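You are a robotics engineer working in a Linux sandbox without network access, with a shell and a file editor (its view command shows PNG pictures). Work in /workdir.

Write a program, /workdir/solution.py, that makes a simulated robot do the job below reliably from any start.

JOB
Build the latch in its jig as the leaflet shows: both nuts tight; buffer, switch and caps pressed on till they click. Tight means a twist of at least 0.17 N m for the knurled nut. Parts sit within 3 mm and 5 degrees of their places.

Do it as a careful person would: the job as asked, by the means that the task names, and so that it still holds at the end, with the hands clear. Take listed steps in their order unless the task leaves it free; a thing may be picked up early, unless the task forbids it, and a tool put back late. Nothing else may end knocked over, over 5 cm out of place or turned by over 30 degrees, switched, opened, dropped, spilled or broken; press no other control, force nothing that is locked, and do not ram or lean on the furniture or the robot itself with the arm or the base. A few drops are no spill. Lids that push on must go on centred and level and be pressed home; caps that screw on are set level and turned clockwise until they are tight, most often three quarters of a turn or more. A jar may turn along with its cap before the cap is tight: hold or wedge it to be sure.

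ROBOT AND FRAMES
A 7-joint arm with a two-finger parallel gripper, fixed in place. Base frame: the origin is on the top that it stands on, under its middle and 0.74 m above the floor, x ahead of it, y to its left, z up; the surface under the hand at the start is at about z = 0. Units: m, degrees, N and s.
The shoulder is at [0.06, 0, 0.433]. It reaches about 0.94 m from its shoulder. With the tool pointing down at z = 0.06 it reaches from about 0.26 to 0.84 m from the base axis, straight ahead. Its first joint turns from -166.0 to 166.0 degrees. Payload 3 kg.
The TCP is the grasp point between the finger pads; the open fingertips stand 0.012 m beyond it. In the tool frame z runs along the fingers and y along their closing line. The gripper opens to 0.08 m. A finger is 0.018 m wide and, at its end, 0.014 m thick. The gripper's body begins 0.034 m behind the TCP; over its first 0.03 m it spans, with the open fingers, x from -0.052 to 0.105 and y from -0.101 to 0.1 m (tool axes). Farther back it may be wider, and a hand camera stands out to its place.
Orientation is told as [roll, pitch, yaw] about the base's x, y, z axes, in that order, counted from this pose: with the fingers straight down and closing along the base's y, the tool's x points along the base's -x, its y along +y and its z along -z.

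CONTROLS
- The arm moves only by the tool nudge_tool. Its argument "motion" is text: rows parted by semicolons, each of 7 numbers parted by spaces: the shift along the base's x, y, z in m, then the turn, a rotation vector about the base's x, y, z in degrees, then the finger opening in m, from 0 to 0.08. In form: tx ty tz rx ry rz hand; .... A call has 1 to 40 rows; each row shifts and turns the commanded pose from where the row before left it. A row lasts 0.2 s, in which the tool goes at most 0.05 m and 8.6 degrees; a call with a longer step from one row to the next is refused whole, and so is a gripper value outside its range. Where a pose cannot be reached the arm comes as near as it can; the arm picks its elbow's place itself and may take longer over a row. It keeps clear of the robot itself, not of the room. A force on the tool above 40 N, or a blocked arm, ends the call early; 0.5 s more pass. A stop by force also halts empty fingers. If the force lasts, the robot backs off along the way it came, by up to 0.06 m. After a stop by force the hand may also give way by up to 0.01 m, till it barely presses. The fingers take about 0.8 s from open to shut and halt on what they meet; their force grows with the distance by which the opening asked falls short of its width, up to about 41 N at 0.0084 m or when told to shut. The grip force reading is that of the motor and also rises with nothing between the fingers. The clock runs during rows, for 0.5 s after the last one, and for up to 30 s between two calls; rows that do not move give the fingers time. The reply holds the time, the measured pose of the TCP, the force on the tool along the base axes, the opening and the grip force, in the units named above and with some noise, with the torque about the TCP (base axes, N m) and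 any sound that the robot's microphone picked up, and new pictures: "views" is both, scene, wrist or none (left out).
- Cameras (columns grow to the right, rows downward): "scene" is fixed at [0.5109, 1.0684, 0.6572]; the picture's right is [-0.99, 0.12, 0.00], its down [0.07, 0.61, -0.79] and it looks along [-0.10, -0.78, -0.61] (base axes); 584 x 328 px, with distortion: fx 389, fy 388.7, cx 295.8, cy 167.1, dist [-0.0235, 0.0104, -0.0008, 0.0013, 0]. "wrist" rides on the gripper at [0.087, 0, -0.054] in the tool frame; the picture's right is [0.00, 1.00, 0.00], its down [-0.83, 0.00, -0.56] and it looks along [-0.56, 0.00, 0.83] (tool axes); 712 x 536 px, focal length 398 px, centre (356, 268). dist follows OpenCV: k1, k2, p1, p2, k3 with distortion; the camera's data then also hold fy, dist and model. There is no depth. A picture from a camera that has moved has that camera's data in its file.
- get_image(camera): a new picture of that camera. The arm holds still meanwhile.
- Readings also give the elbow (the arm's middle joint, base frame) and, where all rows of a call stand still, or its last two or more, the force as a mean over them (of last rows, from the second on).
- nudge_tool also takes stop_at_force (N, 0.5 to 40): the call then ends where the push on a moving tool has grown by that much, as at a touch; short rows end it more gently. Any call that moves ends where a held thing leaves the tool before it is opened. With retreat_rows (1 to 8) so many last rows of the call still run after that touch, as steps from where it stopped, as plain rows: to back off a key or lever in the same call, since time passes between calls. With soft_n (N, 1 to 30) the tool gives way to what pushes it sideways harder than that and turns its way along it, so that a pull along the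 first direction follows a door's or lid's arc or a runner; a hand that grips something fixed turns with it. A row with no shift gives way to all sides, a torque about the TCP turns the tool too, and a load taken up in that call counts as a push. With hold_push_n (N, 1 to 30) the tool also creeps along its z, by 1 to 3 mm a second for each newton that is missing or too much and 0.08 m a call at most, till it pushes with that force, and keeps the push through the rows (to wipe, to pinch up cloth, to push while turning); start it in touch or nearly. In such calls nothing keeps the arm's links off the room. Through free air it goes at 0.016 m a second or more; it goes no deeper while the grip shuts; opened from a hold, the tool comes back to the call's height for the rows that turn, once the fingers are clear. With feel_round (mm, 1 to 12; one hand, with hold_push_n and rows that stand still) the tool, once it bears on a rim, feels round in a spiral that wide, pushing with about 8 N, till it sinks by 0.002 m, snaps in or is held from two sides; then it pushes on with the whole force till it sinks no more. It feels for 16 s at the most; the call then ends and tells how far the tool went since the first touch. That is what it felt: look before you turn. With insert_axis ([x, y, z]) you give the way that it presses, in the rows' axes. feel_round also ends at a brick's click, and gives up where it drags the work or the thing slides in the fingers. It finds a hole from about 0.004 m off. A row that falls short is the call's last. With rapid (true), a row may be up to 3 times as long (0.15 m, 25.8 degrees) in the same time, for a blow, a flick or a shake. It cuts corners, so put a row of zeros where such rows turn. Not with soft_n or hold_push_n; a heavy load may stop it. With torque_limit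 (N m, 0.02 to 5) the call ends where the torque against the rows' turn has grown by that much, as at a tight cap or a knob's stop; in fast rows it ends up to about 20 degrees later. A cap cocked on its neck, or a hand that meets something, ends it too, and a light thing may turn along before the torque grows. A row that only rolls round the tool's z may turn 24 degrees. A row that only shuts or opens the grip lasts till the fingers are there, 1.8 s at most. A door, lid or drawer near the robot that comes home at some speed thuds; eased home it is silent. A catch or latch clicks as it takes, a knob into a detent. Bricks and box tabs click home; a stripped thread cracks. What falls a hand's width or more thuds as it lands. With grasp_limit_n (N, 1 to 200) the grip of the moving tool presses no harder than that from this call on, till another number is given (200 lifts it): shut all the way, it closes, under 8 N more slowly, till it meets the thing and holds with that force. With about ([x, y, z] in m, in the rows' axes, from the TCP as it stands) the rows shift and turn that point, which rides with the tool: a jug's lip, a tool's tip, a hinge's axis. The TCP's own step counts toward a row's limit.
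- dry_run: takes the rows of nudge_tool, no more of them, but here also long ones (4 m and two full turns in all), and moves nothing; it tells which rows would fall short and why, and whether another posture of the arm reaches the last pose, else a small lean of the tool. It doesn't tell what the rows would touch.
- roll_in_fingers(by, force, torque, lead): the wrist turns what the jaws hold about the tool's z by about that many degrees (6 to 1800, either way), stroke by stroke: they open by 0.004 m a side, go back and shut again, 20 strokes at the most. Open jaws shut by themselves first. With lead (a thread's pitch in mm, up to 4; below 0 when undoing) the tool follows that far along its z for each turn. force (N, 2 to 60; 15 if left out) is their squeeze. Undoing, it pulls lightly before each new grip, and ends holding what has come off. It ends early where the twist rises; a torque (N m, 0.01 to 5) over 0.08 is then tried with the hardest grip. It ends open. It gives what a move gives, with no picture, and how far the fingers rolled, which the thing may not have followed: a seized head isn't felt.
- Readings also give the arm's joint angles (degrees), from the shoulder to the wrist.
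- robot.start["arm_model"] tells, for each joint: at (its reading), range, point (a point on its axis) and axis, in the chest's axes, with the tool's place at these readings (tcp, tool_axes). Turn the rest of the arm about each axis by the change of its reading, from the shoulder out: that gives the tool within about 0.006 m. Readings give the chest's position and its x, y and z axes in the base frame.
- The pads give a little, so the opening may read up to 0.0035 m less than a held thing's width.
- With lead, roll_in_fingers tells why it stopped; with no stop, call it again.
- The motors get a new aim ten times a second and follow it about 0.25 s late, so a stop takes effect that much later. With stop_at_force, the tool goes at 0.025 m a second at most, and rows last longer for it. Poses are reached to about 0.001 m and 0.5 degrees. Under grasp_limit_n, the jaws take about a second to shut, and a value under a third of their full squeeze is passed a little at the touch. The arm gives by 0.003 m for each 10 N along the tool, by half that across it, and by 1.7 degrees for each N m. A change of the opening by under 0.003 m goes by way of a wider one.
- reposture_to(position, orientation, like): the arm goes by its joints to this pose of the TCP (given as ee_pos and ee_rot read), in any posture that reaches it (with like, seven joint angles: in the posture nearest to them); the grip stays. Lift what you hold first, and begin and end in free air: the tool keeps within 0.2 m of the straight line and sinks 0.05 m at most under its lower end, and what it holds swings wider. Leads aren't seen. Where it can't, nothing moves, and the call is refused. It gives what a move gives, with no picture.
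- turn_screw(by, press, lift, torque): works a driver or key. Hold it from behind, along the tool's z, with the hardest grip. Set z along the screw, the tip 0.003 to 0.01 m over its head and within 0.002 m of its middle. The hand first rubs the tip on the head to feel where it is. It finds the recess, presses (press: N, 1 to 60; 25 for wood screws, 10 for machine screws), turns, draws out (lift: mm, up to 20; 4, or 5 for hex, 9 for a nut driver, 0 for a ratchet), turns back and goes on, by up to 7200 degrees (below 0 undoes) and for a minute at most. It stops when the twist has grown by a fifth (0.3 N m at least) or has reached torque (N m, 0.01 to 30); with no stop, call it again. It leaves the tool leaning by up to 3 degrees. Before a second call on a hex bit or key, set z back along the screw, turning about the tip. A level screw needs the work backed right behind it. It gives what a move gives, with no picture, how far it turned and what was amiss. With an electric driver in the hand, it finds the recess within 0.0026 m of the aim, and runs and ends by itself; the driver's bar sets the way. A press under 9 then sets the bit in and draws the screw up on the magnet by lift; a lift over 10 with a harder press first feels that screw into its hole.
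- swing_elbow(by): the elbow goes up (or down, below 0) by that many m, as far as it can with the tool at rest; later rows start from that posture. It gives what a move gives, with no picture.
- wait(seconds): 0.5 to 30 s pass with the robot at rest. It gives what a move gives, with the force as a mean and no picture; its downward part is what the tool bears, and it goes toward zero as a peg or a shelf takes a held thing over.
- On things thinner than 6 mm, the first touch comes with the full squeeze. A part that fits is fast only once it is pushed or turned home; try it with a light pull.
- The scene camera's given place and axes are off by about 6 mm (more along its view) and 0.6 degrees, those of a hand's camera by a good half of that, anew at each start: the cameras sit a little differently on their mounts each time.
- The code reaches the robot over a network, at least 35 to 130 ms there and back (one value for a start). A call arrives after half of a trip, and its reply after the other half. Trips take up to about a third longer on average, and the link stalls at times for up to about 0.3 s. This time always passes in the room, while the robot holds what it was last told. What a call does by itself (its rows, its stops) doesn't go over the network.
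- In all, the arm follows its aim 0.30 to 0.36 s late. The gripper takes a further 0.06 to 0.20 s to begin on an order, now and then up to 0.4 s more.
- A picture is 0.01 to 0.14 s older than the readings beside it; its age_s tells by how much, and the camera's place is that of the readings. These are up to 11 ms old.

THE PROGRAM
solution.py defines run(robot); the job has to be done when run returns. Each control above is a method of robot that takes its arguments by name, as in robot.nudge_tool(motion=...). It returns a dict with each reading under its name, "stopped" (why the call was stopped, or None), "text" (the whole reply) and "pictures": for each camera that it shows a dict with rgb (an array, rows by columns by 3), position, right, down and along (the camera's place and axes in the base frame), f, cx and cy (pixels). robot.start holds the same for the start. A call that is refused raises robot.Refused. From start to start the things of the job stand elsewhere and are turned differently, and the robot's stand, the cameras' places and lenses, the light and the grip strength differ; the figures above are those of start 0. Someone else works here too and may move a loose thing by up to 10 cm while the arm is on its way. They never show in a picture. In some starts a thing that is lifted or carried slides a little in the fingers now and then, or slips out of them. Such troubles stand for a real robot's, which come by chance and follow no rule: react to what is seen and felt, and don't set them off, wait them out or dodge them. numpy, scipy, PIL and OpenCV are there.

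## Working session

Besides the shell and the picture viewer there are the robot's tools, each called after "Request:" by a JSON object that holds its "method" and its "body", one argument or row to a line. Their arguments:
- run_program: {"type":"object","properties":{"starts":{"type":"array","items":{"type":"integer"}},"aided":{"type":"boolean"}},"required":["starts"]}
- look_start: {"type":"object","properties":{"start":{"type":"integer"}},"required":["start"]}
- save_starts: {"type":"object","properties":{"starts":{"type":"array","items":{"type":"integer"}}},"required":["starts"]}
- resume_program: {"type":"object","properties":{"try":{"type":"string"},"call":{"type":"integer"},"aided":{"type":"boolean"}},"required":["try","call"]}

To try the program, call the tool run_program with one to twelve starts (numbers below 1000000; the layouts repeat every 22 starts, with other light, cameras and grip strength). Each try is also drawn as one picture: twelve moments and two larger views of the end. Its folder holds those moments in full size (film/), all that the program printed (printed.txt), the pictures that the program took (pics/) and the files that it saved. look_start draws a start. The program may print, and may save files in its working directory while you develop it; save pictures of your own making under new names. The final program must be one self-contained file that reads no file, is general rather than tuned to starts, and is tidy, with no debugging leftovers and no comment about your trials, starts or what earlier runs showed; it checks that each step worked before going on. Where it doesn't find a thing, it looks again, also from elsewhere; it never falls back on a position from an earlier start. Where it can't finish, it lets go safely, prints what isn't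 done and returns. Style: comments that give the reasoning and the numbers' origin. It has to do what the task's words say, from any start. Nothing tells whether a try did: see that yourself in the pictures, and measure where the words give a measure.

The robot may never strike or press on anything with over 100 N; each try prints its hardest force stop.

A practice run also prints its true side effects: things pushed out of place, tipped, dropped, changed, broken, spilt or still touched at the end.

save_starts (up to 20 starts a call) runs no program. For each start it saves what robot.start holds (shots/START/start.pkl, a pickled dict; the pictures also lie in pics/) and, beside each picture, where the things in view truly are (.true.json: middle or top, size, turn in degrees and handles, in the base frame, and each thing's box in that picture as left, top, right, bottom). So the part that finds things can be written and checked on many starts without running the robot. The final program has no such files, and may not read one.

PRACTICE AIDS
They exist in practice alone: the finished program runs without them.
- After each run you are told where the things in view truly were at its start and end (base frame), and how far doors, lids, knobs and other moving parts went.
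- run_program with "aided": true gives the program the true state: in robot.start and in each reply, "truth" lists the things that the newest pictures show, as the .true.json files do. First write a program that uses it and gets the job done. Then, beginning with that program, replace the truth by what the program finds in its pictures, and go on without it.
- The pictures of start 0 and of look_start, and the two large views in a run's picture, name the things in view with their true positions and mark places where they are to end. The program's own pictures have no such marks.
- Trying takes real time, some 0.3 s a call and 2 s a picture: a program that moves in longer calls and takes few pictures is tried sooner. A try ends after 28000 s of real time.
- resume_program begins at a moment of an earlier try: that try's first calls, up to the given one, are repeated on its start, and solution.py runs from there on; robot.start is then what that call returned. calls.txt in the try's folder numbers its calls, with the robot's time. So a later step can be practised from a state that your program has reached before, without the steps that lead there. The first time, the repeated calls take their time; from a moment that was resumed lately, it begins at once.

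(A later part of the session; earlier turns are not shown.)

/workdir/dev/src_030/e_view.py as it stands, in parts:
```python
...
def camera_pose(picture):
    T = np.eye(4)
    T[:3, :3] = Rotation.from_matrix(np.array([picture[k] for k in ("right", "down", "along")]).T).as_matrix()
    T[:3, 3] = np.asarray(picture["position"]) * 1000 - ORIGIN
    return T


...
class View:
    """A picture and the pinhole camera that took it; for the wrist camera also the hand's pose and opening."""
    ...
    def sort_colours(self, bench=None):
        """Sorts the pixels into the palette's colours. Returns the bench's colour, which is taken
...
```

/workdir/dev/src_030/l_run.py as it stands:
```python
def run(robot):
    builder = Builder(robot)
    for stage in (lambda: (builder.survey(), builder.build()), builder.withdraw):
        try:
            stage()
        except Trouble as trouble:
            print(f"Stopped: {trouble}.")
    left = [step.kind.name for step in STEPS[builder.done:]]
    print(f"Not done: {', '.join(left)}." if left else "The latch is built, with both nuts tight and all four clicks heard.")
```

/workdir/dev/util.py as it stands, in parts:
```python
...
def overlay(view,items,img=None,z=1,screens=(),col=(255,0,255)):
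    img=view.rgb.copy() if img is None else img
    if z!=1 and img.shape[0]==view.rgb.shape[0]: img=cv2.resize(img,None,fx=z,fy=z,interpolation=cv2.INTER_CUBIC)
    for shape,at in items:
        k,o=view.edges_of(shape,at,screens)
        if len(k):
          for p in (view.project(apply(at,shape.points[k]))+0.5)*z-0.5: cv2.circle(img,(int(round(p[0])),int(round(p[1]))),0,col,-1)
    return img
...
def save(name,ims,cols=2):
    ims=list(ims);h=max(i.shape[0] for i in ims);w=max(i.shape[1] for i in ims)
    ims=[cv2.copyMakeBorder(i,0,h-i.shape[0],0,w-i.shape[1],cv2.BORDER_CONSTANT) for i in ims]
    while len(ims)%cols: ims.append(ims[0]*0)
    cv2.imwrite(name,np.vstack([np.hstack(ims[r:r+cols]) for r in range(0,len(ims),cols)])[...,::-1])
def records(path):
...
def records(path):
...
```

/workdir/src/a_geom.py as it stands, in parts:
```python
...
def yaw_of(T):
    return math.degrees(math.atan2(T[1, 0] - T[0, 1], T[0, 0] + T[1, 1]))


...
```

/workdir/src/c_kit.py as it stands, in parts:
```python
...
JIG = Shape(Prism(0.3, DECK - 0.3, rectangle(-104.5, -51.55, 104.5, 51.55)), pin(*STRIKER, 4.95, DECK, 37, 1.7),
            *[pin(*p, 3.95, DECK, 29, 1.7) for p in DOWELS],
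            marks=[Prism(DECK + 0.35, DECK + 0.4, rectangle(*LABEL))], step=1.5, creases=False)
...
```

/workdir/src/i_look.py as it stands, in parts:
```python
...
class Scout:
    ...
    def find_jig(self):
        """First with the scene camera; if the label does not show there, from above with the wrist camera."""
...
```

```bash
cd /workdir; cat src/k_build.py src/l_run.py src/c_kit.py
```

```text
# ---------------------------------------------------------------------------------------------
# Building the latch
# ---------------------------------------------------------------------------------------------

# Twists in N m. The job asks for 0.17, and the mean of three readings is good to about 0.012. With
# the weakest grip the pads slip on the knurl a little over TIGHT_ENOUGH.
TIGHT, TIGHT_ENOUGH = 0.27, 0.195
THREAD = 6.0        # a nut that is only set on its stud rests this far above its seat (by touch)


class Step:
    def __init__(self, kind, place, level, pin_top, press=False):
        self.kind, self.place, self.press = kind, place, press
        self.level = level                  # of the part's foot, over the jig's deck
        self.entry = pin_top - level        # how far above its seat it meets what it goes onto
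        self.wording = f"{'press on' if press else 'screw down' if kind is NUT else 'put in'} the {kind.name}"


# The leaflet's steps. The levels add up the parts below: plate 3, flange 2, claw 9, sleeve 20, cover 3, lever 3.
STEPS = [Step(BACK, (0, 0), 0, 9),
         Step(SWITCH, np.mean(SWITCH_PINS, 0), 3, 11, press=True), Step(BUFFER, BUFFER_PIN, 3, 11, press=True),
         Step(BUSH, PIVOTS[0], 3, 34.3), Step(BUSH, PIVOTS[1], 3, 37.3),
         Step(FORK, PIVOTS[0], 5, 22.5), Step(CATCH, PIVOTS[1], 5, 22.5),
         *[Step(SPRING, p, 14, 22.5) for p in PIVOTS], *[Step(SLEEVE, p, 3, 37.3) for p in STUDS],
         Step(COVER, (0, 0), 23, 37.3), *[Step(NUT, p, 26 + THREAD, 37.3) for p in STUDS],
         Step(RELEASE, PIVOTS[1], 26, 37.3),
         Step(CAP, PIVOTS[0], 26, 34.3, press=True), Step(CAP, PIVOTS[1], 29, 37.3, press=True)]


class Builder(Handler):
    def __init__(self, robot):
        super().__init__(robot)
        self.done = 0               # how many of the steps
        self.unfastened = []        # names of parts that seem to have come off their catches for good

    def goal_of(self, step):
        """Where a part is to be let go."""
        fitted = self.room.fitted
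        plate = fitted[0].at if fitted else shifted(self.room.jig, z=DECK)
        goal = plate @ pose(*step.place, step.level)
        if step.kind is RELEASE:
            pawl = next(thing for thing in fitted if thing.kind is CATCH)
            goal = pose(*goal[:3, 3], yaw_of(pawl.at))
        return goal

    def track_plate(self, view):
        """The back plate has 0.8 mm of play on its dowels and shifts as parts are pushed on."""
        if self.room.fitted:
            plate = self.room.fitted[0]
            screens = self.room.latch(but=plate) + [(self.held.kind.shape, view.tool @ self.held.at)]
            fit = Fit([view], BACK.shape, plate.at, (0.5, 0.5, 0, 0, 0, 0.5), reaches=(4, 3, 2, 2), screens=screens)
            log('  plate', (inv(self.room.jig) @ fit.at)[:2, 3], round(yaw_of(inv(self.room.jig) @ fit.at), 2), round(fit.support, 2), fit.count)
            if fit.support > 0.5 and fit.count > 60:
                move = fit.at @ inv(plate.at)
                for thing in self.room.fitted:
                    thing.at = move @ thing.at

    def height_over(self, goal):
        return (self.arm.tool @ self.held.at - goal)[2, 3]

    def seat(self, step):
        """Lowers the held part onto its pins. Returns its goal, as last measured."""
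        arm, grip, goal = self.arm, self.grasp.grip, self.goal_of(step)
        clear = self.room.clear_height() - goal[2, 3]
        for _, tool, early in self.deliveries(step.kind, self.held.at, grip, goal, self.room.cloud(), arm.tool)[:8]:
            if self.travel(shifted(tool, z=clear), then=[tool]):
                break
        else:
            raise Trouble(f"the {step.kind.name} cannot be brought to its place")
        turned, view = inv(goal) @ tool @ self.held.at, self.check_grip()
        if view is None:
            raise Trouble(f"the {step.kind.name} does not sit in the fingers as it should")
        self.track_plate(view)
        goal = self.goal_of(step)
        tool = goal @ turned @ inv(self.held.at)
        log('over', stance_of(tool), 'early', early, 'room', round(clearance(shifted(tool, z=early), grip.width, self.room.cloud()), 1), arm.reply['joint angles'])
        arm.clicked = False
        arm.lower(shifted(tool, z=step.entry + 4), 3, TOUCH)
        arm.lower(shifted(tool, z=early or -3), 1, TOUCH)
        log('seat', 'err', (arm.tool - tool)[:3, 3], turn_between(tool, arm.tool), arm.reply['force'], 'height', round(self.height_over(goal), 1))
        checkpoint(self, 'seat ' + step.kind.name)
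        allowed = 4 if step.press else early + 1.5
        if self.height_over(goal) > allowed:
            self.check_grip(self.room.latch())
        if self.height_over(goal) > allowed:
            arm.follow([arm.aim] * 3, hold_push_n=15 if step.press else 8, feel_round=3, insert_axis=[0, 0, -1])
            log('felt', 'err (tool axes)', (inv(tool) @ arm.tool)[:3, 3], 'height', round(self.height_over(goal), 1))
            if self.height_over(goal) > allowed + 2.5:
                raise Trouble(f"the {step.kind.name} did not go on")
            if step.kind.period and not step.press:
                # The hand is left to one side, and each millimetre of that turns the pawl by 3 degrees.
                arm.follow([shifted(tool, z=max(self.height_over(goal), 0))] * 3, stop_at_force=2 * TOUCH)
                log('centred', (inv(tool) @ arm.tool)[:3, 3], arm.reply['force'])
        return goal

    def press(self):
        """Pushes ever harder until there is a click. Returns whether there was one."""
        arm = self.arm
        for force in (8, 12, 16, 22, 28):
            if arm.clicked:
                break
            arm.follow([arm.aim] * 6, hold_push_n=force)
            log('press', force, arm.tool[2, 3], arm.reply['force'], arm.clicked)
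        # The arm gives by 0.3 mm a newton; it would jump forward by that much when the fingers open.
        # A light push is kept, as even half a millimetre of lift can pull the part off its catch.
        arm.rise(0.3 * arm.reply["force"][2] - 1)
        return arm.clicked

    def press_again(self, thing):
        """Presses on a fitted part with the shut fingertips. Returns whether it clicked."""
        arm, cloud = self.arm, self.room.cloud(but=thing)
        tools = [thing.at @ pose(x, y, thing.kind.shape.high[2] + FINGERTIP, yaw) @ DOWN
                 for x, y in itertools.product((0, -3, 3), repeat=2) for yaw in range(0, 360, 15)]
        tool = max(filter(within_reach, tools), key=lambda tool: clearance(tool, 0, cloud), default=None)
        arm.clicked = False
        if tool is not None and clearance(tool, 0, cloud) > -0.5 and self.travel(shifted(tool, z=LIFT), 0, look=False):
            arm.lower(shifted(tool, z=-3), 1, TOUCH)
            self.press()
            arm.rise(LIFT)
        log('pressed again', thing.kind.name, arm.clicked)
        return arm.clicked

    def mend(self, _):
        """A pop means that a part has come off its catch; most likely the one nearest to the hand."""
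        if self.arm.popped is not None:
            pressed = [thing for thing, step in zip(self.room.fitted, STEPS) if step.press]
            pressed.sort(key=lambda thing: np.linalg.norm(thing.middle - self.arm.popped))
            if pressed and not any(self.press_again(thing) for thing in pressed):
                self.unfastened.append(pressed[0].kind.name)
            self.arm.popped = None

    def put_in(self, step):
        """Puts the held part in its place. Returns it as it is then seen there, or None if it is not."""
        kind, latch = step.kind, self.room.latch
        goal = self.seat(step)
        if step.press and not self.press():
            raise Trouble(f"the {kind.name} did not click")
        at = self.arm.tool @ self.held.at
        self.let_go(self.arm.width + 4, self.room.clear_height() - goal[2, 3] + 15, look=True)
        # The camera looks aslant, so a part that has stuck on its way down shows as one that is off its pin.
        view = self.look()
        at = Fit([view], kind.shape, pose(*at[:2, 3], goal[2, 3], yaw_of(at)), (1, 1, 0, 0, 0, 3 if kind.period else 0),
                 reaches=(4, 3, 2, 2), screens=latch()).at
        thing = Thing(kind, at, likeness([view, view], kind, at, latch()))
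        log('placed', kind.name, (inv(goal) @ at)[:2, 3], round(yaw_of(inv(goal) @ at), 2), 'like', round(thing.score, 2), self.arm.reply['time'])
        if step.press or thing.score > BARELY_LIKE and thing.sits_at(goal):
            return thing
        self.doubt = thing.middle
        return None

    def fit(self, step):
        """Gets a part into its place, by way of as many handlings as it takes to stand it up and to get at it."""
        for _ in range(12):
            goal = self.goal_of(step)
            thing = self.locate(step.kind, goal)
            if thing.sits_at(goal) and not step.press:
                self.room.loose.remove(thing)
            else:
                thing = self.fetch(thing, goal) and self.put_in(step)
            if thing:
                self.room.fitted.append(thing)
                checkpoint(self, step.kind.name)
                return
        raise Hopeless(f"the {step.kind.name} could not be put in its place")

    def free_spins(self, tool, opening):
        """The longest range through which the hand can turn at this pose."""
        place, cloud = stance_of(tool)[:3], self.room.cloud()
        tools = {spin: tool_at(np.r_[place, spin, 0, 0]) for spin in range(-90, 181, 10)}
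        runs = itertools.groupby(tools, lambda spin: within_reach(tools[spin]) and clearance(tools[spin], opening, cloud) > 0)
        spins = max((list(run) for free, run in runs if free), key=len, default=[])
        if len(spins) < 6:
            raise Trouble("there is no room to turn the nut")
        return spins[0], spins[-1]

    def nut_height(self, goal, expected):
        """How far above its seat the nut between the open fingers stands."""
        view, heights = self.look(), np.arange(-2, THREAD + 3, 0.1)
        scores = view.edge_scores(NUT.shape, shifted(goal, z=expected), np.array([shifted(goal, z=z) for z in heights]))
        return heights[np.argmax(scores - 0.005 * np.abs(heights - expected))]

    def tighten(self, room):
        """Turns on in small steps with the full grip, by at most `room` degrees. Returns the greatest
        twist, which comes and goes every 30 degrees once the pads ride over the knurl."""
        arm, twists, greatest = self.arm, [0.0, 0.0], 0.0
        arm.set_fingers(0)
        for _ in range(int(min(room, 90) / 2)):
            arm.roll(2)
            twists.append(arm.twist)
            greatest = max(greatest, np.mean(twists[-3:]))
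            if greatest > TIGHT:
                break
        log('   twists', round(greatest, 3), arm.reply['grasp_force'], [int(round(100 * t)) for t in twists[2:]])
        return greatest

    def screw_down(self, step):
        """Runs the nut down in strokes with a light grip, whose pads slip before the thread can come
        to harm, measures its height after each, and tightens it once it has met the cover."""
        arm, grip, nut, goal = self.arm, NUT.grips[0], self.room.fitted[-1], shifted(self.goal_of(step), z=-THREAD)
        loose, light = grip.width + 4, grip.width - 4         # 4 mm short of the width is about half the full grip
        home, height = goal @ tool_on(grip, 0), (nut.at - goal)[2, 3]
        low, high = self.free_spins(home, loose)
        if not self.travel(tool_at(np.r_[stance_of(shifted(home, z=25))[:3], high, 0, 0]), loose, look=False):
            raise Trouble("the nut cannot be reached")
        resists = False
        for _ in range(25):
            arm.lower(tool_at(np.r_[stance_of(shifted(home, z=height))[:3], stance_of(arm.aim)[3], 0, 0]), 3, TOUCH)
            arm.roll(stance_of(arm.aim)[3] - high, look=True)
            height = self.nut_height(goal, height)
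            nut.at = shifted(goal, z=max(height, 0))
            log('stroke', 'height', round(height, 2), 'off', (arm.tool - home)[:3, 3], arm.reply['time'], arm.reply['joint angles'])
            checkpoint(self, 'stroke')
            arm.follow(line(arm.aim, shifted(arm.aim, z=home[2, 3] + max(height, 0) - arm.tool[2, 3]), 5))
            if resists and height < 0.8:
                if self.tighten(high - low) > TIGHT_ENOUGH:
                    self.let_go(loose, 25)
                    return
            else:
                arm.set_fingers(light)
                # The hand presses lightly until the thread has surely caught.
                arm.rise(-0.8 if height > THREAD - 1 else -0.3)
                resists = bool(arm.roll(stance_of(arm.aim)[3] - low, 22 if height > 1.6 else 8, torque_limit=0.08)) or height < 0.1
                log('  turned', resists, round(stance_of(arm.tool)[3]), arm.reply['force'], arm.reply['wrist_torque'], round(arm.width, 1), arm.reply['grasp_force'])
            arm.set_fingers(loose)
        raise Trouble("the nut did not get tight")

    def recover(self, goal=None):
        """Gets the hand clear and empty after something has gone wrong."""
        arm, room = self.arm, self.room
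        arm.set_fingers(arm.opening)        # gives them time to shut, if they have lost the part
        if self.held and arm.width < 0.5 * self.grasp.grip.width:
            self.held, self.doubt = None, arm.tool[:3, 3]
        if not self.held:
            arm.set_fingers(max(arm.opening, arm.width + 4))
        if room.jig is not None and room.over_jig(arm.tool[:3, 3]):
            arm.rise(max(0.0, room.clear_height() + 25 - arm.tool[2, 3]), 4)
        if self.held:
            self.set_aside(goal)

    def insist(self, action, step, attempts):
        for attempt in range(attempts):
            try:
                if attempt:
                    self.recover(self.goal_of(step))
                return action(step)
            except SETBACKS as setback:
                log('TROUBLE', setback, self.arm.tool[:3, 3], self.arm.width, '' if isinstance(setback, Trouble) else 'CRASH ' + traceback.format_exc())
                checkpoint(self, 'trouble')
                if attempt == attempts - 1 or isinstance(setback, Hopeless):
                    raise

    def build(self):
        for step in STEPS[self.done:]:
            self.insist(self.fit, step, 8)
            if step.kind is NUT:
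                self.insist(self.screw_down, step, 3)
            self.insist(self.mend, step, 2)
            self.done += 1

    def withdraw(self):
        """Leaves the hand empty and well above the work."""
        arm = self.arm
        try:
            self.recover()
        except Trouble:
            # With no better place for it, a part is set down on whatever is under it.
            if self.held:
                arm.lower(shifted(arm.aim, z=-apply(arm.tool, self.held.corners)[:, 2].min()), 1, TOUCH)
                self.let_go(arm.width + 4, LIFT)
        if arm.tool[2, 3] < 150:
            self.travel(shifted(arm.aim, z=150 - arm.aim[2, 3]), look=False)
# ---------------------------------------------------------------------------------------------
# The job
# ---------------------------------------------------------------------------------------------

def run(robot):
    builder = Builder(robot)
    try:
        builder.survey()
        builder.build()
    except SETBACKS as setback:
        print(f"Stopped: {setback}.")
    try:
        builder.withdraw()
    except SETBACKS as setback:
        print(f"The hand could not be taken clear: {setback}.")
    undone = [step.wording for step in STEPS[builder.done:]] + [f"press the {name} home again" for name in builder.unfastened]
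    print(f"Not done: {'; '.join(undone)}." if undone else "The latch is built: both nuts are tight and all four clicks were heard.")
# ---------------------------------------------------------------------------------------------
# The kit. Sizes are measured from calibrated close views of the parts and by touch, to about 0.2 mm.
# The jig's frame is the leaflet's "from above" picture: x to the right, y away from the label,
# origin on the bench under the jig's middle. A part's own frame is parallel to it when assembled.
# ---------------------------------------------------------------------------------------------

DECK = 20.0                                    # top of the jig
SHEET = 3.0                                    # thickness of both plates and of the lever
DOWELS = [(-45, 19), (57, 15)]                 # locate the back plate on the jig
STRIKER = (-4, -12)
STUDS = [(-61, 9), (60, -13)]
PIVOTS = [(-28, 2), (30, 6)]
BUFFER_PIN = (-4, 17)
SWITCH_PINS = [(-62, -17), (-50, -17)]
PAWL_PIN = (-13, -16)                          # from the pawl's pivot
LEVER_ANGLE = 50.9                             # the line from the pawl's pin through its pivot
LABEL = (-45, -50.15, 45, -37.15)


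def pin(x, y, r, z0, z1, chamfer):
    return Turned(x, y, (r, z0), (r, z1 - chamfer), (r - chamfer, z1), (0, z1))


def tube(r, bore, height):
    """Its edges are rounded, so its outlines lie a little inside the true ends."""
    return Turned(0, 0, (r, 0.2), (r, height - 0.3), (bore, height - 0.3), (bore, 0.2))


def along_lever(points):
    return [tuple(p[:2]) for p in apply(pose(yaw=LEVER_ANGLE), [(x, y, 0) for x, y in points])]


PLATE = (arc(66.8, -22.8, 6, -90, 0, 4) + arc(66.8, 22.8, 6, 0, 90, 4) + arc(-66.8, 22.8, 6, 90, 180, 4)
         + arc(-66.8, -22.8, 6, 180, 270, 4) + [(-15.8, -28.8), (-10.8, -20.8)] + arc(*STRIKER, 6.8, 180, 0, 9)
         + [(2.8, -20.8), (7.8, -28.8)])
CLAW = [(-13.5, -0.2), (-11.6, -9.1), (-2.9, -18.6), (6.3, -25.8), (16.2, -28.8), (35.9, -28.6), (37.7, -25.9),
        (37.9, -20.2), (22.1, -20.2), (18.9, -18.1), (17.5, -13.8), (18.7, -9.9), (21.7, -7.7), (33.0, -7.2),
        (34.6, -5.2), (32.0, 0.8), (17.9, 5.8), (8.8, 11.9), (0.0, 13.8), (-8.8, 9.7)]
PAWL = arc(0, 0, 11.75, 0, 160, 10) + [(-18.1, -13.3), (-26.7, -13.3), (-26.9, -16.6), (-21.9, -21.8),
                                       (-11.2, -21.7), (8.9, -8.1), (15.9, -9.7), (17.7, -4.0)]
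LEVER = along_lever(arc(-20.6, 0, 6.2, 98, 262, 9) + arc(0, 0, 9.2, 262, 273, 2)
                    + arc(40.1, 0, 6.9, 273, 447, 9) + arc(0, 0, 9.2, 87, 98, 2))

# The jig's edges are rounded, so only its outlines count, and those lie 0.3 mm inside the block.
JIG = Shape(Prism(0.3, DECK - 0.3, rectangle(-104.5, -51.55, 104.5, 51.55)), pin(*STRIKER, 4.95, DECK, 37, 1.7),
            *[pin(*p, 3.95, DECK, 29, 1.7) for p in DOWELS],
            marks=[Prism(DECK + 0.35, DECK + 0.4, rectangle(*LABEL))], step=1.5, creases=False)
BOLTS = Shape(*[Turned(x, y, (7.5, DECK), (7.5, DECK + 1.5), (5.8, DECK + 1.5), (5.8, DECK + 7), (0, DECK + 7))
                for x in (-92, 92) for y in (-39, 39)], step=1.5)

# The leaflet is an A3 card (420 mm wide) that leans back on a prop; its frame lies in the middle
# of its lower edge, with y towards the prop.
LEAFLET_WIDTH, LEAFLET_HEIGHT, LEAFLET_LEAN, LEAFLET_DEPTH = 420.0, 268.0, 25.0, 195.0


class Grip:
    """Where the pads take a part, in its own frame."""

    def __init__(self, x, y, angle, width, tip, early=0.0, aside=0.0):
        self.place = np.array([x, y, 0.0])
        self.angle = angle       # of the closing line; None on something round
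        self.width = width
        self.tip = tip           # height of the fingertips over the part's foot
        self.early = early       # how far above its seat it may be let go if the fingers lack room
        self.aside = aside       # how far from the pads' middle it is held


class Kind:
    def __init__(self, name, count, colour, period, shape, grips, spare_grips=(), dark=None, reversible=False):
        self.name, self.count, self.colour, self.shape = name, count, colour, shape
        self.dark = dark                       # tells the two plates apart, which share an outline
        self.period = period                   # degrees after which it looks the same; 0 if round
        self.reversible = reversible           # whether it is the same upside down
        self.grips = list(grips)               # leave room for the fingers in the latch
        self.spare_grips = list(spare_grips)   # only for moving it to a better spot on the bench; the surest first


BACK = Kind("back plate", 1, "grey", 360, Shape(
    Prism(0, SHEET, PLATE, *[hole(*p, 4.75) for p in DOWELS]), Prism(SHEET, 20.8, rectangle(-35.7, 26.3, 45.6, 28.8)),
    *[pin(*p, 2.9, SHEET, 37.2, 1.0) for p in STUDS],
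    pin(*PIVOTS[0], 2.95, SHEET, 34.3, 1.2), pin(*PIVOTS[1], 2.95, SHEET, 37.2, 1.2),
    *[pin(*p, 2.4, SHEET, 10.8, 0.6) for p in SWITCH_PINS + [BUFFER_PIN]], step=1.3),
    [Grip(12, 27.55, 90, SHEET, 5)],
    [Grip(*p, None, 6, 15) for p in PIVOTS], dark=True)
SWITCH = Kind("sensor switch", 1, "blue", 180, Shape(
    Prism(0.1, 15.9, rectangle(-11.8, -6.3, 11.8, 6.3)),
    *[Prism(15.9, 18.7, rectangle(x - 2, -0.4, x + 2, 0.4)) for x in (-7, 0, 7)], step=0.7),
    [Grip(0, 0, 0, 24, 3)], [Grip(0, 0, 90, 12.6, 3)])
# At the buffer's place a finger only just fits between the plate's wall and the left pivot, off centre.
BUFFER = Kind("rubber buffer", 1, "red", 0,
              Shape(Turned(0, 0, (6.95, 0.3), (6.95, 12.6), (5.45, 15.1), (0, 15.1)), step=0.7),
              [Grip(0, 0, None, 14, 6.5, aside=side) for side in (1.6, -1.6)])
BUSH = Kind("flanged bush", 2, "brass", 0, Shape(
    Turned(0, 0, (10, 0), (10, 2), (6.5, 2), (6.5, 18.5), (5.55, 19.5), (3.3, 19.5), (3.3, 0)), step=0.7),
    [Grip(0, 0, None, 13, 8, early=8)])
# Only the claw's long diagonal leaves room for the fingers, and one of them then stands over a dowel:
# the claw is let go just above its seat, by when it is well on its bush and round the striker.
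# Its spare grips are between sides that face each other, as the domed pads squeeze a taper out.
FORK = Kind("forked claw", 1, "grey", 360, Shape(Prism(0, 8.8, CLAW, hole(0, 0, 7.05))),
            [Grip(13.7, -9.2, 141, 58.8, 2, early=6)],
            [Grip(*place, 2) for place in ((17.2, -11.7, 72, 33.6), (7.6, -6.5, 54, 31.9), (10.6, -2.7, 174, 48.4),
                                           (10.2, -4.1, 18, 44.6), (8.1, -7.5, 100, 44.8))])
CATCH = Kind("pawl", 1, "brass", 360, Shape(Prism(0, 8.8, PAWL, hole(0, 0, 7.05)), pin(*PAWL_PIN, 2.45, 8.8, 27, 1.1)),
             [Grip(*PAWL_PIN, None, 5, 14)],
             [Grip(-4.4, -10.6, 36, 43.5, 2), Grip(4.2, 0.1, 108, 25.9, 2), Grip(-8.2, -7.3, 132, 23.1, 2)])
SPRING = Kind("coil spring", 2, "brass", 0, Shape(tube(9.45, 7.1, 8.8), step=0.7),
              [Grip(0, 0, None, 19, 2, early=5)], reversible=True)
SLEEVE = Kind("spacer sleeve", 2, "grey", 0, Shape(tube(7, 3.3, 19.8), step=0.7),
              [Grip(0, 0, None, 14, 9)], reversible=True)
COVER = Kind("cover plate", 1, "grey", 360, Shape(
    Prism(0, SHEET, PLATE, *[hole(*p, 3.95) for p in STUDS + PIVOTS], hole(*np.add(PIVOTS[1], PAWL_PIN), 5.85)),
    Prism(SHEET, 20, rectangle(-22, 26.5, 17.8, 28.8)), step=1.3),
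    [Grip(-2, 27.65, 90, SHEET, 5)], [Grip(-2, 27.65, 0, 40, 5)], dark=False)
# A nut is held by its upper half, so that the turning fingers pass over the left pivot.
NUT = Kind("knurled nut", 2, "grey", 0, Shape(
    Turned(0, 0, (8, 0), (8, 5), (12, 5), (12, 14.9), (3.5, 14.9), (3.5, 0)), step=0.8),
    [Grip(0, 0, None, 24, 9)])
RELEASE = Kind("release lever", 1, "red", 360, Shape(
    Prism(0, SHEET, LEVER, hole(0, 0, 3.85), hole(*PAWL_PIN, 3.4)),
    Prism(SHEET, 20.5, along_lever(rectangle(29.6, -1.3, 44.4, 1.3)))),
    [Grip(*along_lever([(37, 0)])[0], LEVER_ANGLE + 90, SHEET, 5)],
    [Grip(*along_lever([(37, 0)])[0], LEVER_ANGLE, 15, 5)])
CAP = Kind("push cap", 2, "orange", 0,
           Shape(Turned(0, 0, (7.95, 0.3), (7.95, 11.5), (5.9, 14.5), (0, 14.5)), step=0.7), [Grip(0, 0, None, 16, 4)])
KINDS = [BACK, SWITCH, BUFFER, BUSH, FORK, CATCH, SPRING, SLEEVE, COVER, NUT, RELEASE, CAP]
```

```bash
cd /workdir; cat src/f_find.py src/f_stray.py; cat dev/load.py
```

```text
# ---------------------------------------------------------------------------------------------
# Finding things
# ---------------------------------------------------------------------------------------------

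FLAT = (10, 10, 0, 0, 0, 20)        # slack of a thing that stands on the bench
RIM = 3.0                           # width of the band round a silhouette that should be of another colour


def window(image, corner, size):
    shift = np.array([[1, 0, -corner[0]], [0, 1, -corner[1]]], float)
    return cv2.warpAffine(image.astype(np.float32), shift, tuple(int(n) for n in size), flags=cv2.INTER_NEAREST)


def spread(image, width):
    return cv2.dilate(image, cv2.getStructuringElement(cv2.MORPH_ELLIPSE, (2 * width + 1,) * 2))


def rim_of(body, width):
    return spread(body, width) - body


def agreement(view, shape, at, colour):
    """The share of a thing's silhouette that has this colour less the share of the rim round it that
    has it too, not counting blind pixels; and the share of the silhouette that is in sight."""
    width = max(2, round(RIM * view.scale(apply(at, shape.middle))))
    pixels = np.clip(view.project(apply(at, shape.vertices)), -view.size, 2 * view.size)
    corner = np.floor(pixels.min(0)).astype(int) - width - 1
    size = np.ceil(pixels.max(0)).astype(int) + width + 2 - corner
    body = view.silhouette(shape, at, corner, size)
    seen, colour = window(1 - view.blind, corner, size), window(colour, corner, size)
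    inner, outer = body * seen, rim_of(body, width) * seen
    return ((colour * inner).sum() / max(inner.sum(), 1) - (colour * outer).sum() / max(outer.sum(), 1),
            inner.sum() / max(body.sum(), 1))


def share_of(view, thing, colour):
    """The share of a thing's silhouette that has this colour, and the share that is in sight."""
    if not view.inside(view.project(thing.middle)) or view.scale(thing.middle) < 0.7:
        return 0.0, 0.0
    body = view.silhouette(thing.kind.shape, thing.at)
    seen = body > view.blind
    return (colour[seen].mean() if seen.any() else 0.0), seen.sum() / max(body.sum(), 1)


def find_jig(view):
    """The jig by its yellow label, or None. The label tells which side is the front."""
    best, best_score = None, 0.5
    _, labels = cv2.connectedComponents(view.colours["brass"].astype(np.uint8))
    for i in np.flatnonzero(np.bincount(labels.ravel())[1:] > 20) + 1:
        points = view.on_level(np.argwhere(labels == i)[:, ::-1], DECK)[:, :2]
        middle = points.mean(0)
        variances, axes = np.linalg.eigh(np.cov(points.T))
        width, length = np.sqrt(12 * np.abs(variances))
        if not (60 < length < 120 and width < 35 and 250 < np.linalg.norm(middle) < 850):
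            continue
        for way in (axes[:, 1], -axes[:, 1]):
            at = pose(*middle, 0, math.degrees(math.atan2(way[1], way[0]))) @ pose(0, -(LABEL[1] + LABEL[3]) / 2)
            scale = view.scale(at[:3, 3])
            # Its height is left free too, as the camera may be 15 mm nearer or farther than it is said to be.
            reaches = [max(2, round(r * scale)) for r in (10, 8, 5, 3, 2, 1)]
            at = Fit([view], JIG, at, (10, 10, 6, 0, 0, 20), reaches=reaches).at
            score = agreement(view, JIG, at, view.colours["grey"] | view.colours["brass"])[0]
            if score > best_score:
                best, best_score = pose(*view.on_level(view.project(at[:3, 3]), 0), yaw_of(at)), score
    return best


def find_leaflet(view, jig):
    """The leaflet behind the jig, or None: in a plan of the bench its lower edge is a line as long
    as the card, with pale paper behind it and bench before it and beyond its ends."""
    cell, half = 2.0, int(LEAFLET_WIDTH / 4)
    x, y = np.meshgrid(np.arange(-500, 500, cell), np.arange(60, 400, cell))
    paper = (view.light > 0.15) & ~view.colours["bench"]
    contrast = (paper.astype(np.float32) - view.colours["bench"]) * (view.blind == 0)
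    pattern = -np.ones((6, 2 * half + 24), np.float32)
    pattern[3:, 12:-12] = 1
    best, best_score = None, 0.55
    for yaw in np.arange(-24, 24.1, 1.0):
        frame = jig @ pose(yaw=yaw)
        pixels = view.project(apply(frame, np.dstack([x, y, 0 * x])))
        plan = view.sample(contrast, pixels) * view.inside(pixels)
        _, score, _, (i, j) = cv2.minMaxLoc(cv2.matchTemplate(plan.astype(np.float32), pattern, cv2.TM_CCORR))
        if score / pattern.size > best_score:
            best, best_score = frame @ pose(x[j, i] + (half + 11.5) * cell, y[j, i] + 2.5 * cell), score / pattern.size
    return best


def settle(view, kind, at, coarse=2.5, least_in_sight=0.5):
    """Fits a thing that stands within about `coarse` mm of this pose, and scores it by colour and edges."""
    scale = view.scale(apply(at, kind.shape.middle))
    reaches = [max(1.5, round(r * scale)) for r in (coarse, 0.7 * coarse, 0.4 * coarse, 0.5, 0.5)]
    fit = Fit([view], kind.shape, at, FLAT[:5] + (FLAT[5] if kind.period else 0,), reaches=reaches)
    colour, in_sight = agreement(view, kind.shape, fit.at, view.colours[kind.colour])
    if in_sight < least_in_sight:
        return Thing(kind, fit.at, 0.0)
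    score = (2 * colour + fit.support) / 3
    if kind.dark is not None:
        # Glare may lighten most of the black plate, but its darkest fifth stays far below the bench.
        light = view.light[view.silhouette(kind.shape, fit.at) > view.blind]
        score -= 0.15 * (len(light) == 0 or (np.percentile(light, 20) < -0.35) != kind.dark)
    return Thing(kind, fit.at, score, scale * in_sight ** 2)


def match_silhouette(view, kind, blob, corner, size):
    """Poses at which a kind's silhouette covers this blob well and leaves a rim free round it."""
    shape = kind.shape
    place = view.on_level(corner + size / 2, shape.middle[2])
    scale = view.scale(place)
    zoom = min(1.0, 22 / (shape.radius * scale))
    half = np.full(2, round((math.hypot(shape.radius, shape.middle[2]) * 1.3 + RIM) * scale))
    spare = half + 2
    seen, colour = (cv2.resize(window(image, corner - spare, size + 2 * spare), None, fx=zoom, fy=zoom,
                               interpolation=cv2.INTER_AREA) for image in (1 - view.blind, blob))
    origin = view.project(place) - half
    best = []
    for yaw in np.arange(0, max(kind.period, 1), 7.5):
        at = pose(*place[:2], 0, yaw) @ pose(*-shape.middle[:2])
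        body = view.silhouette(shape, at, origin, np.rint(2 * half * zoom).astype(int), zoom)
        rim = rim_of(body, max(1, round(RIM * scale * zoom)))
        # A blind pixel counts as half a match.
        weights = body / np.float32(body.sum() + 1) - rim / np.float32(rim.sum() + 1)
        scores = cv2.matchTemplate(colour + 0.5 * (1 - seen), weights.astype(np.float32), cv2.TM_CCORR)
        for _ in range(1 if kind.period else 2):
            _, score, _, peak = cv2.minMaxLoc(scores)
            middle = view.on_level(corner - spare + np.array(peak) / zoom + half, shape.middle[2])
            best.append((score, shifted(at, *(middle - place))))
            cv2.circle(scores, peak, round(1.4 * shape.radius * scale * zoom), -1, -1)
    best.sort(key=lambda entry: -entry[0])
    # The runner-up is tried as well: for a plate, that is the one turned about the other way.
    other = [entry for entry in best[1:] if not kind.period or abs(wrap(yaw_of(inv(best[0][1]) @ entry[1]), kind.period)) > 40]
    return [at for score, at in best[:1] + other[:1] if score > 0.3]


def find_things(view, kinds):
    """The things of these kinds that stand on the open bench in a view."""
    candidates = []
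    for colour in sorted({kind.colour for kind in kinds}):
        mask = cv2.morphologyEx((view.colours[colour] & (view.blind == 0)).astype(np.uint8), cv2.MORPH_OPEN, np.ones((2, 2)))
        count, _, boxes, middles = cv2.connectedComponentsWithStats(cv2.dilate(mask, np.ones((3, 3))))
        for i in range(1, count):
            scale = view.scale(view.on_level(middles[i], 5))
            extent, area = np.linalg.norm(boxes[i, 2:4]) / scale, boxes[i, 4] / scale ** 2
            for kind in kinds:
                if (kind.colour == colour and scale > 0.7 and extent > 1.2 * kind.shape.radius
                        and area > 0.3 * kind.shape.area):
                    candidates += [settle(view, kind, at) for at in
                                   match_silhouette(view, kind, view.colours[colour] & (view.blind == 0), boxes[i, :2], boxes[i, 2:4])]
    found, taken = [], np.zeros_like(view.blind)
    # Where two explanations overlap the better wins, and the larger if they are about as good.
    for thing in sorted(candidates, key=lambda thing: -thing.score - 0.002 * thing.kind.shape.radius):
        body = view.silhouette(thing.kind.shape, thing.at)
        if thing.score > 0.5 and (body & taken).sum() < 0.4 * body.sum():
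            found.append(thing)
            taken |= body
    return found
# ---------------------------------------------------------------------------------------------
# Finding a part that has fallen, and may lie anyhow: on its side, upside down, or against something
# ---------------------------------------------------------------------------------------------

# The likeness of a true pose is mostly 0.65 to 0.85, and that of a wrong one under 0.55.
LIKE, BARELY_LIKE = 0.6, 0.5


class Clues:
    """The edges in a view that may belong to a stray part: those next to its colour that none of
    the known shapes accounts for, sorted by direction."""
    DIRECTIONS = 6
    UNKNOWN = 0.2       # what a hidden or accounted-for pixel counts; a good edge counts about 0.7

    def __init__(self, view, colour, known):
        self.view, self.maps = view, {}
        taken = np.zeros_like(view.blind)
        for shape, at in known:
            pixels = view.project(apply(at, shape.points))
            taken[tuple(np.rint(pixels[view.inside(pixels)]).astype(int).T[::-1])] = 1
        self.taken = (spread(taken, 3) | view.blind) > 0
        tensor = view.gradients()
        total = tensor[..., 0] + tensor[..., 2] + 1e-3
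        steepness = np.sqrt(total)
        self.strength = (np.maximum(steepness - Fit.STEEP / 2, 0) / (steepness + Fit.STEEP)
                         * spread(view.colours[colour].astype(np.uint8), 2) * ~self.taken)
        along = [heading(180 * i / self.DIRECTIONS) for i in range(self.DIRECTIONS)]
        self.edges = [(self.strength * (tensor @ (x * x, x * y, y * y) / total) ** 2).astype(np.float32) for x, y, _ in along]

    def density(self, spots, radius):
        """How much there is of them within about this radius of each spot; -1 out of sight."""
        view = self.view
        blur = 0.6 * radius * view.scale(spots.mean((0, 1)))
        weights = [cv2.GaussianBlur(image.astype(np.float32), (0, 0), blur) for image in (self.strength, ~self.taken)]
        pixels = view.project(spots)
        strength, free = (view.sample(image, pixels) for image in weights)
        return np.where(view.inside(pixels) & (free > 0.15), strength / (free + 0.3), -1)

    def scores(self, shape, at, poses, slack):
        """How well a shape's edges meet them, give or take `slack` mm, at each of many poses near this one."""
        view = self.view
        reach = max(1, round(slack * view.scale(apply(at, shape.middle))))
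        if reach not in self.maps:
            maps = [np.maximum(cv2.blur(spread(edges, reach), (reach | 1,) * 2), self.UNKNOWN * self.taken) for edges in self.edges]
            self.maps[reach] = np.pad(maps, ((0, 0), (1, 1), (1, 1)), constant_values=self.UNKNOWN)
        k, _ = shape.seen_edges(apply(inv(at), view.eye))
        k = k[::math.ceil(len(k) / (50 if slack > 1.5 else 120))]
        along = view.directions(shape, at, k)
        sort = np.rint(np.arctan2(along[:, 1], along[:, 0]) / np.pi * self.DIRECTIONS).astype(int) % self.DIRECTIONS
        pixels = view.project(shape.points[k] @ poses[:, :3, :3].transpose(0, 2, 1) + poses[:, None, :3, 3])
        columns, rows = np.moveaxis(np.clip(pixels + 1.5, 0, view.size + 1).astype(int), -1, 0)
        return self.maps[reach][sort, rows, columns].mean(1)


def attitudes(kind):
    """Turns about 20 degrees apart that cover all the ways a part may lie. The plates are too wide to overturn."""
    for lean in range(0, 41 if kind.dark is not None else 91 if kind.reversible else 181, 18):
        for towards in np.linspace(0, 360, max(1, round(18 * math.sin(math.radians(lean)))), endpoint=False):
            for yaw in np.arange(0, max(kind.period, 1), 20):
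                yield screw(turn=lean * heading(towards)) @ pose(yaw=yaw) @ pose(*-kind.shape.middle)


def likely_spots(clues, shape, near, reach=170.0):
    """Places round `near`, the likeliest first, at which all the views that show them have unexplained edges."""
    step = max(3.0, shape.size / 6)
    x, z = np.arange(-reach, reach, step), np.arange(4.0, 75, step)
    spots = np.stack(np.meshgrid(near[0] + x, near[1] + x, z), -1).reshape(len(x), -1, 3)
    densities = np.array([clue.density(spots, shape.size) for clue in clues]).reshape(len(clues), -1)
    seen, spots = densities >= 0, spots.reshape(-1, 3)
    worth = (np.sqrt(np.maximum(densities, 0)).sum(0) / np.maximum(seen.sum(0), 2)
             * np.where(seen, densities, 1).min(0) ** 0.25 * (seen.sum(0) >= min(2, len(clues))))
    worth /= 1 + np.square(np.linalg.norm((spots - near)[:, :2], axis=1) / 120)
    while worth.max() > 0.01:
        spot = spots[np.argmax(worth)]
        yield spot
        worth[np.linalg.norm((spots - spot) * (1, 1, 0.4), axis=1) < 1.2 * shape.size] = 0


def search_spot(clues, kind, spot):
    """Poses of a part round a spot that suit the clues: tried on a grid, then refined by ever smaller random steps."""
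    shape, slack, chance = kind.shape, kind.shape.size / 6, np.random.default_rng(0)

    def best_of(at, poses):
        poses[:, 2, 3] -= np.minimum((poses[:, 2, :3] @ shape.hull.T).min(1) + poses[:, 2, 3], 0)      # not into the bench
        scores = sum(clue.scores(shape, at, poses, slack) for clue in clues)
        return scores.max(), poses[np.argmax(scores)]

    grid = np.array([pose(*spot + np.multiply(cell, (1.3, 1.3, 2)) * slack) for cell in itertools.product(range(-2, 3), repeat=3)])
    found = [best_of(pose(*spot) @ turn, grid @ turn) for turn in attitudes(kind)]
    for keep in (40, 20, 10, 6):
        found.sort(key=lambda entry: -entry[0])
        moves = np.tile(np.eye(4), (400, 1, 1))
        moves[1:, :3, :3] = Rotation.from_rotvec(chance.normal(0, 0.8 * slack / shape.size, (399, 3))).as_matrix()
        moves[1:, :3, 3] = chance.normal(0, 0.6 * slack, (399, 3))
        slack = max(0.55 * slack, 0.5)
        frames = [(pose(*apply(at, shape.middle)), at) for _, at in found[:keep]]
        found = [best_of(at, frame @ moves @ inv(frame) @ at) for frame, at in frames]
    return [at for _, at in found]


def likeness(views, kind, at, screens):
    """How well a part's edges and colour show at this pose, from 0 to 1. One view alone earns only half."""
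    shape, scores = kind.shape, []
    for view in views:
        k, _ = view.edges_of(shape, at, screens)
        if len(k) > 0.4 * len(shape.seen_edges(apply(inv(at), view.eye))[0]):
            pixels = view.project(apply(at, shape.points[k]))
            offsets, steepness = view.edge_offsets(pixels, view.directions(shape, at, k)[:, ::-1] * (1, -1), 2)
            colour = share_of(view, Thing(kind, at), view.colours[kind.colour])[0]
            scores.append(np.mean(steepness / (steepness + Fit.STEEP / 2) * np.exp(-0.5 * offsets ** 2)) * min(1, 0.4 + colour))
    return sum(scores) / max(len(scores), 2)


def verify(views, kind, at, screens):
    """Fits a part, free to move in all ways, to several views."""
    at = Fit(views, kind.shape, at, (2, 2, 2, 6, 6, 6), reaches=(4, 3, 2, 2, 1.5), screens=screens).at
    at = Fit(views, kind.shape, at, (1, 1, 1, 3, 3, 3), reaches=(1.5, 1.5), screens=screens).at
    return Thing(kind, at, likeness(views, kind, at, screens), 2.0)


def brought_to_rest(views, thing, screens):
    """Pictures leave a small part's lean open by several degrees, but one that lies still does so on a
    face of its hull. Returns the part lying so, unless that suits the views clearly worse."""
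    kind, shape, at = thing.kind, thing.kind.shape, thing.at
    if kind.reversible and lean_of(at) > 90:
        at = at @ screw((0, 0, shape.low[2] + shape.high[2]), (180, 0, 0))
    faces = ConvexHull(shape.hull).equations
    normals = faces[:, :3] @ at[:3, :3].T
    angles = np.degrees(np.arccos(np.clip(-normals[:, 2], -1, 1)))
    i = np.argmin(-faces @ np.r_[shape.middle, 1] + 0.05 * angles + 100 * (angles > 15))
    centre = pose(*thing.middle)
    rest = centre @ turn_onto(normals[i], (0, 0, -1)) @ inv(centre) @ at
    foot = rest[2, 3] if lean_of(rest) < 1 else apply(rest, shape.hull)[:, 2].min()
    on_bench = foot < 2.5
    rest = Fit(views, shape, shifted(rest, z=-foot * on_bench), (2, 2, 0 if on_bench else 2, 0, 0, 6),
               reaches=(3, 2, 1.5), screens=screens).at
    score = likeness(views, kind, rest, screens)
    return Thing(kind, rest, max(score, thing.score), 2.0) if score > thing.score - 0.08 else Thing(kind, at, thing.score, 2.0)


def find_stray(views, kind, near, latch, others, goal):
    """The likeliest part of this kind, however it lies, that is none of the `others` and no part of
    the latch; or None. It may well have slid down to its goal by itself, so that is tried first."""
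    clues = [Clues(view, kind.colour, latch + [(thing.kind.shape, thing.at) for thing in others]) for view in views]
    taken = [thing.middle for thing in others if thing.kind is kind]
    taken += [apply(at, shape.middle) for shape, at in latch if shape is kind.shape]
    spots, best = itertools.islice(likely_spots(clues, kind.shape, near), 4), None
    for poses in itertools.chain([[goal]], (search_spot(clues, kind, spot) for spot in spots)):
        things = [verify(views, kind, at, latch) for at in poses] + [best]
        best = max((thing for thing in things if thing and all(np.linalg.norm(thing.middle - place) > 4 for place in taken)),
                   key=lambda thing: thing.score, default=None)
        log('  stray', kind.name, best and (best.middle, round(lean_of(best.at)), round(best.score, 2)))
        if best and best.score > LIKE:
            break
    return brought_to_rest(views, best, latch) if best and best.score > BARELY_LIKE else None


def odd_patches(view, kind, others):
    """Places on the bench where a view has a patch of a kind's colour, and of about its size, that none of the `others` covers."""
    covered = view.blind.copy()
    for thing in others:
        if view.inside(view.project(thing.middle), -100):
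            covered |= spread(view.silhouette(thing.kind.shape, thing.at), 3)
    mask = cv2.morphologyEx((view.colours[kind.colour] > covered).astype(np.uint8), cv2.MORPH_OPEN, np.ones((3, 3)))
    _, _, boxes, middles = cv2.connectedComponentsWithStats(mask)
    for area, middle in zip(boxes[1:, 4], middles[1:]):
        place = view.on_level(middle, 8)
        if view.scale(place) > 0.7 and 0.25 < area / view.scale(place) ** 2 / kind.shape.area < 4:
            yield place
import glob,pickle,json,time,sys
def log(*a): pass
def log_call(*a): pass
def checkpoint(*a): pass
for _f in sorted(glob.glob('/workdir/src/*.py')): exec(compile(open(_f).read(),_f,'exec'))
np.set_printoptions(precision=2,suppress=True,linewidth=170,legacy="1.25")
BYNAME={k.name:k for k in KINDS}
def truepose(t):
    k=BYNAME[t['name']];m=k.shape.middle
    return pose(t['centre'][0]*1000,t['centre'][1]*1000,0,t['yaw'])@pose(-m[0],-m[1],0)
def truth(i):
    d={}
    for c in ('scene','wrist'):
        for t in json.load(open(f'/workdir/shots/{i%22}/pics/000_{c}.true.json'))['things']:
            if t['name'] in BYNAME: d[(t['name'],tuple(t['centre']))]=t
    return list(d.values())
```

```bash
cd /workdir; cat > /tmp/a.py <<'E'
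exec(open('/workdir/dev/util.py').read())
R=records('034_start69')
for i,(n,kw,r) in enumerate(R):
    print(i,n,{k:(str(v)[:100]) for k,v in kw.items()}, (r.get('text','')[:400] if isinstance(r,dict) else r))
p=dict(R[0][2]['pictures']['scene']);p['rgb']=cv2.imread(p['file'])[...,::-1]
v=View(p,camera_pose(p));v.sort_colours();j=find_jig(v);print(j,yaw_of(j))
save('pics/t1.png',[overlay(v,[(JIG,j)],z=2)],1)
E
OMP_NUM_THREADS=1 python3 /tmp/a.py
```

```text
0 start {} time: 0.0
ee_pos: [-0.242, 0.5048, 0.3269]
ee_rot: [0.0, 0.0, 0.1]
force: [-0.7, -0.1, -0.6]
wrist_torque: [-0.03, -0.03, -0.04]
grip_width: 0.0799
grasp_force: 0.0
joint angles: [9.6, -49.3, 99.2, 113.0, 53.5, 68.5, 87.2]
elbow: [-0.197, 0.0396, 0.6255]
chest position: [0.0001, 0.0002, 0.433]
chest axes: [[1.0, 0.0004, 0.0], [-0.0004, 1.0, 0.0], [0.0, 0.0, 1.0]]
1 nudge_tool {'motion': '0.000000 0.000200 0.000000 0.000000 0.000000 -0.000000 0.080000', 'views': 'none'} time: 1.0
ee_pos: [-0.2418, 0.5049, 0.3269]
ee_rot: [0.0, 0.0, 0.0]
force: [0.1, 0.5, 0.3]
wrist_torque: [0.02, 0.0, 0.02]
grip_width: 0.0799
grasp_force: 0.1
joint angles: [9.6, -49.3, 99.2, 113.0, 53.5, 68.5, 87.2]
elbow: [-0.197, 0.0396, 0.6255]
joints allow a turn about the tool's z of: [30.0, 0.0]
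chest position: [0.0001, 0.0002, 0.433]
chest axes: [[1.0, 0.0, 0.0], [0.0, 1.0, 0.0], [0.0, 0.0
2 dry_run {'motion': '0.031838 0.012366 -0.001767 0.000000 0.000000 -0.033952 0.080000; 0.032252 0.010389 -0.001767 0.0000'} would fall short: row 7, 8, 9, 10, 11, 12, 13, 14, 15 (row 7: the arm would meet the robot's body; short by 0.03 m and 0.0 degrees; another posture of the arm reaches the last pose)
3 dry_run {'motion': '0.031838 0.012366 -0.000433 0.000000 0.000000 -0.033952 0.080000; 0.032252 0.010389 -0.000433 0.0000'} would fall short: row 7, 8, 9, 10, 11, 12, 13, 14, 15 (row 7: the arm would meet the robot's body; short by 0.032 m and 0.0 degrees; another posture of the arm reaches the last pose)
4 dry_run {'motion': '0.033409 0.006824 -0.001893 0.000000 0.000000 0.677908 0.080000; 0.033217 0.004700 -0.001893 0.00000'} would fall short: row 9, 10, 11, 12, 13, 14 (row 9: the arm would meet the robot's body; short by 0.006 m and 0.0 degrees; another posture of the arm reaches the last pose)
5 dry_run {'motion': '0.033409 0.006824 -0.000464 0.000000 0.000000 0.677908 0.080000; 0.033217 0.004700 -0.000464 0.00000'} would fall short: row 9, 10, 11, 12, 13, 14 (row 9: the arm would meet the robot's body; short by 0.007 m and 0.0 degrees; another posture of the arm reaches the last pose)
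6 dry_run {'motion': '0.032343 0.015351 -0.002208 0.000000 0.000000 -0.875773 0.080000; 0.033088 0.013294 -0.002208 0.0000'} would fall short: row 6, 7, 8, 9, 10, 11, 12 (row 6: the arm would meet the robot's body; short by 0.036 m and 1.0 degrees; another posture of the arm reaches the last pose)
7 dry_run {'motion': '0.032343 0.015351 -0.000542 0.000000 0.000000 -0.875773 0.080000; 0.033088 0.013294 -0.000542 0.0000'} would fall short: row 6, 7, 8, 9, 10, 11, 12 (row 6: the arm would meet the robot's body; short by 0.032 m and 1.0 degrees; another posture of the arm reaches the last pose)
8 dry_run {'motion': '0.031714 0.007710 -0.002409 0.000000 0.000000 2.680974 0.080000; 0.031657 0.005783 -0.002409 0.00000'} would fall short: row 9, 10, 11 (row 9: the arm would meet the robot's body; short by 0.008 m and 1.0 degrees; another posture of the arm reaches the last pose)
9 dry_run {'motion': '0.031714 0.007710 -0.000591 0.000000 0.000000 2.680974 0.080000; 0.031657 0.005783 -0.000591 0.00000'} would fall short: row 9, 10, 11 (row 9: the arm would meet the robot's body; short by 0.017 m and 2.0 degrees; another posture of the arm reaches the last pose)
10 dry_run {'motion': '0.016968 0.005446 -0.001104 0.000000 0.000000 7.478780 0.080000; 0.017024 0.004886 -0.001104 0.00000'} would fall short: row 14, 15, 16, 17, 18, 19, 20, 21, 22, 23, 24 (row 14: the arm would meet the robot's body; short by 0.005 m and 2.0 degrees; another posture of the arm reaches the last pose)
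11 dry_run {'motion': '0.016968 0.005446 -0.000271 0.000000 0.000000 7.478780 0.080000; 0.017024 0.004886 -0.000271 0.00000'} would fall short: row 14, 15, 16, 17, 18, 19, 20, 21, 22, 23 (row 14: the arm would meet the robot's body; short by 0.007 m and 3.0 degrees; another posture of the arm reaches the last pose)
[[ -0.01   1.     0.   206.04]
 [ -1.    -0.01   0.   489.87]
 [  0.     0.     1.     0.  ]
 [  0.     0.     0.     1.  ]] -90.3913613199386
```

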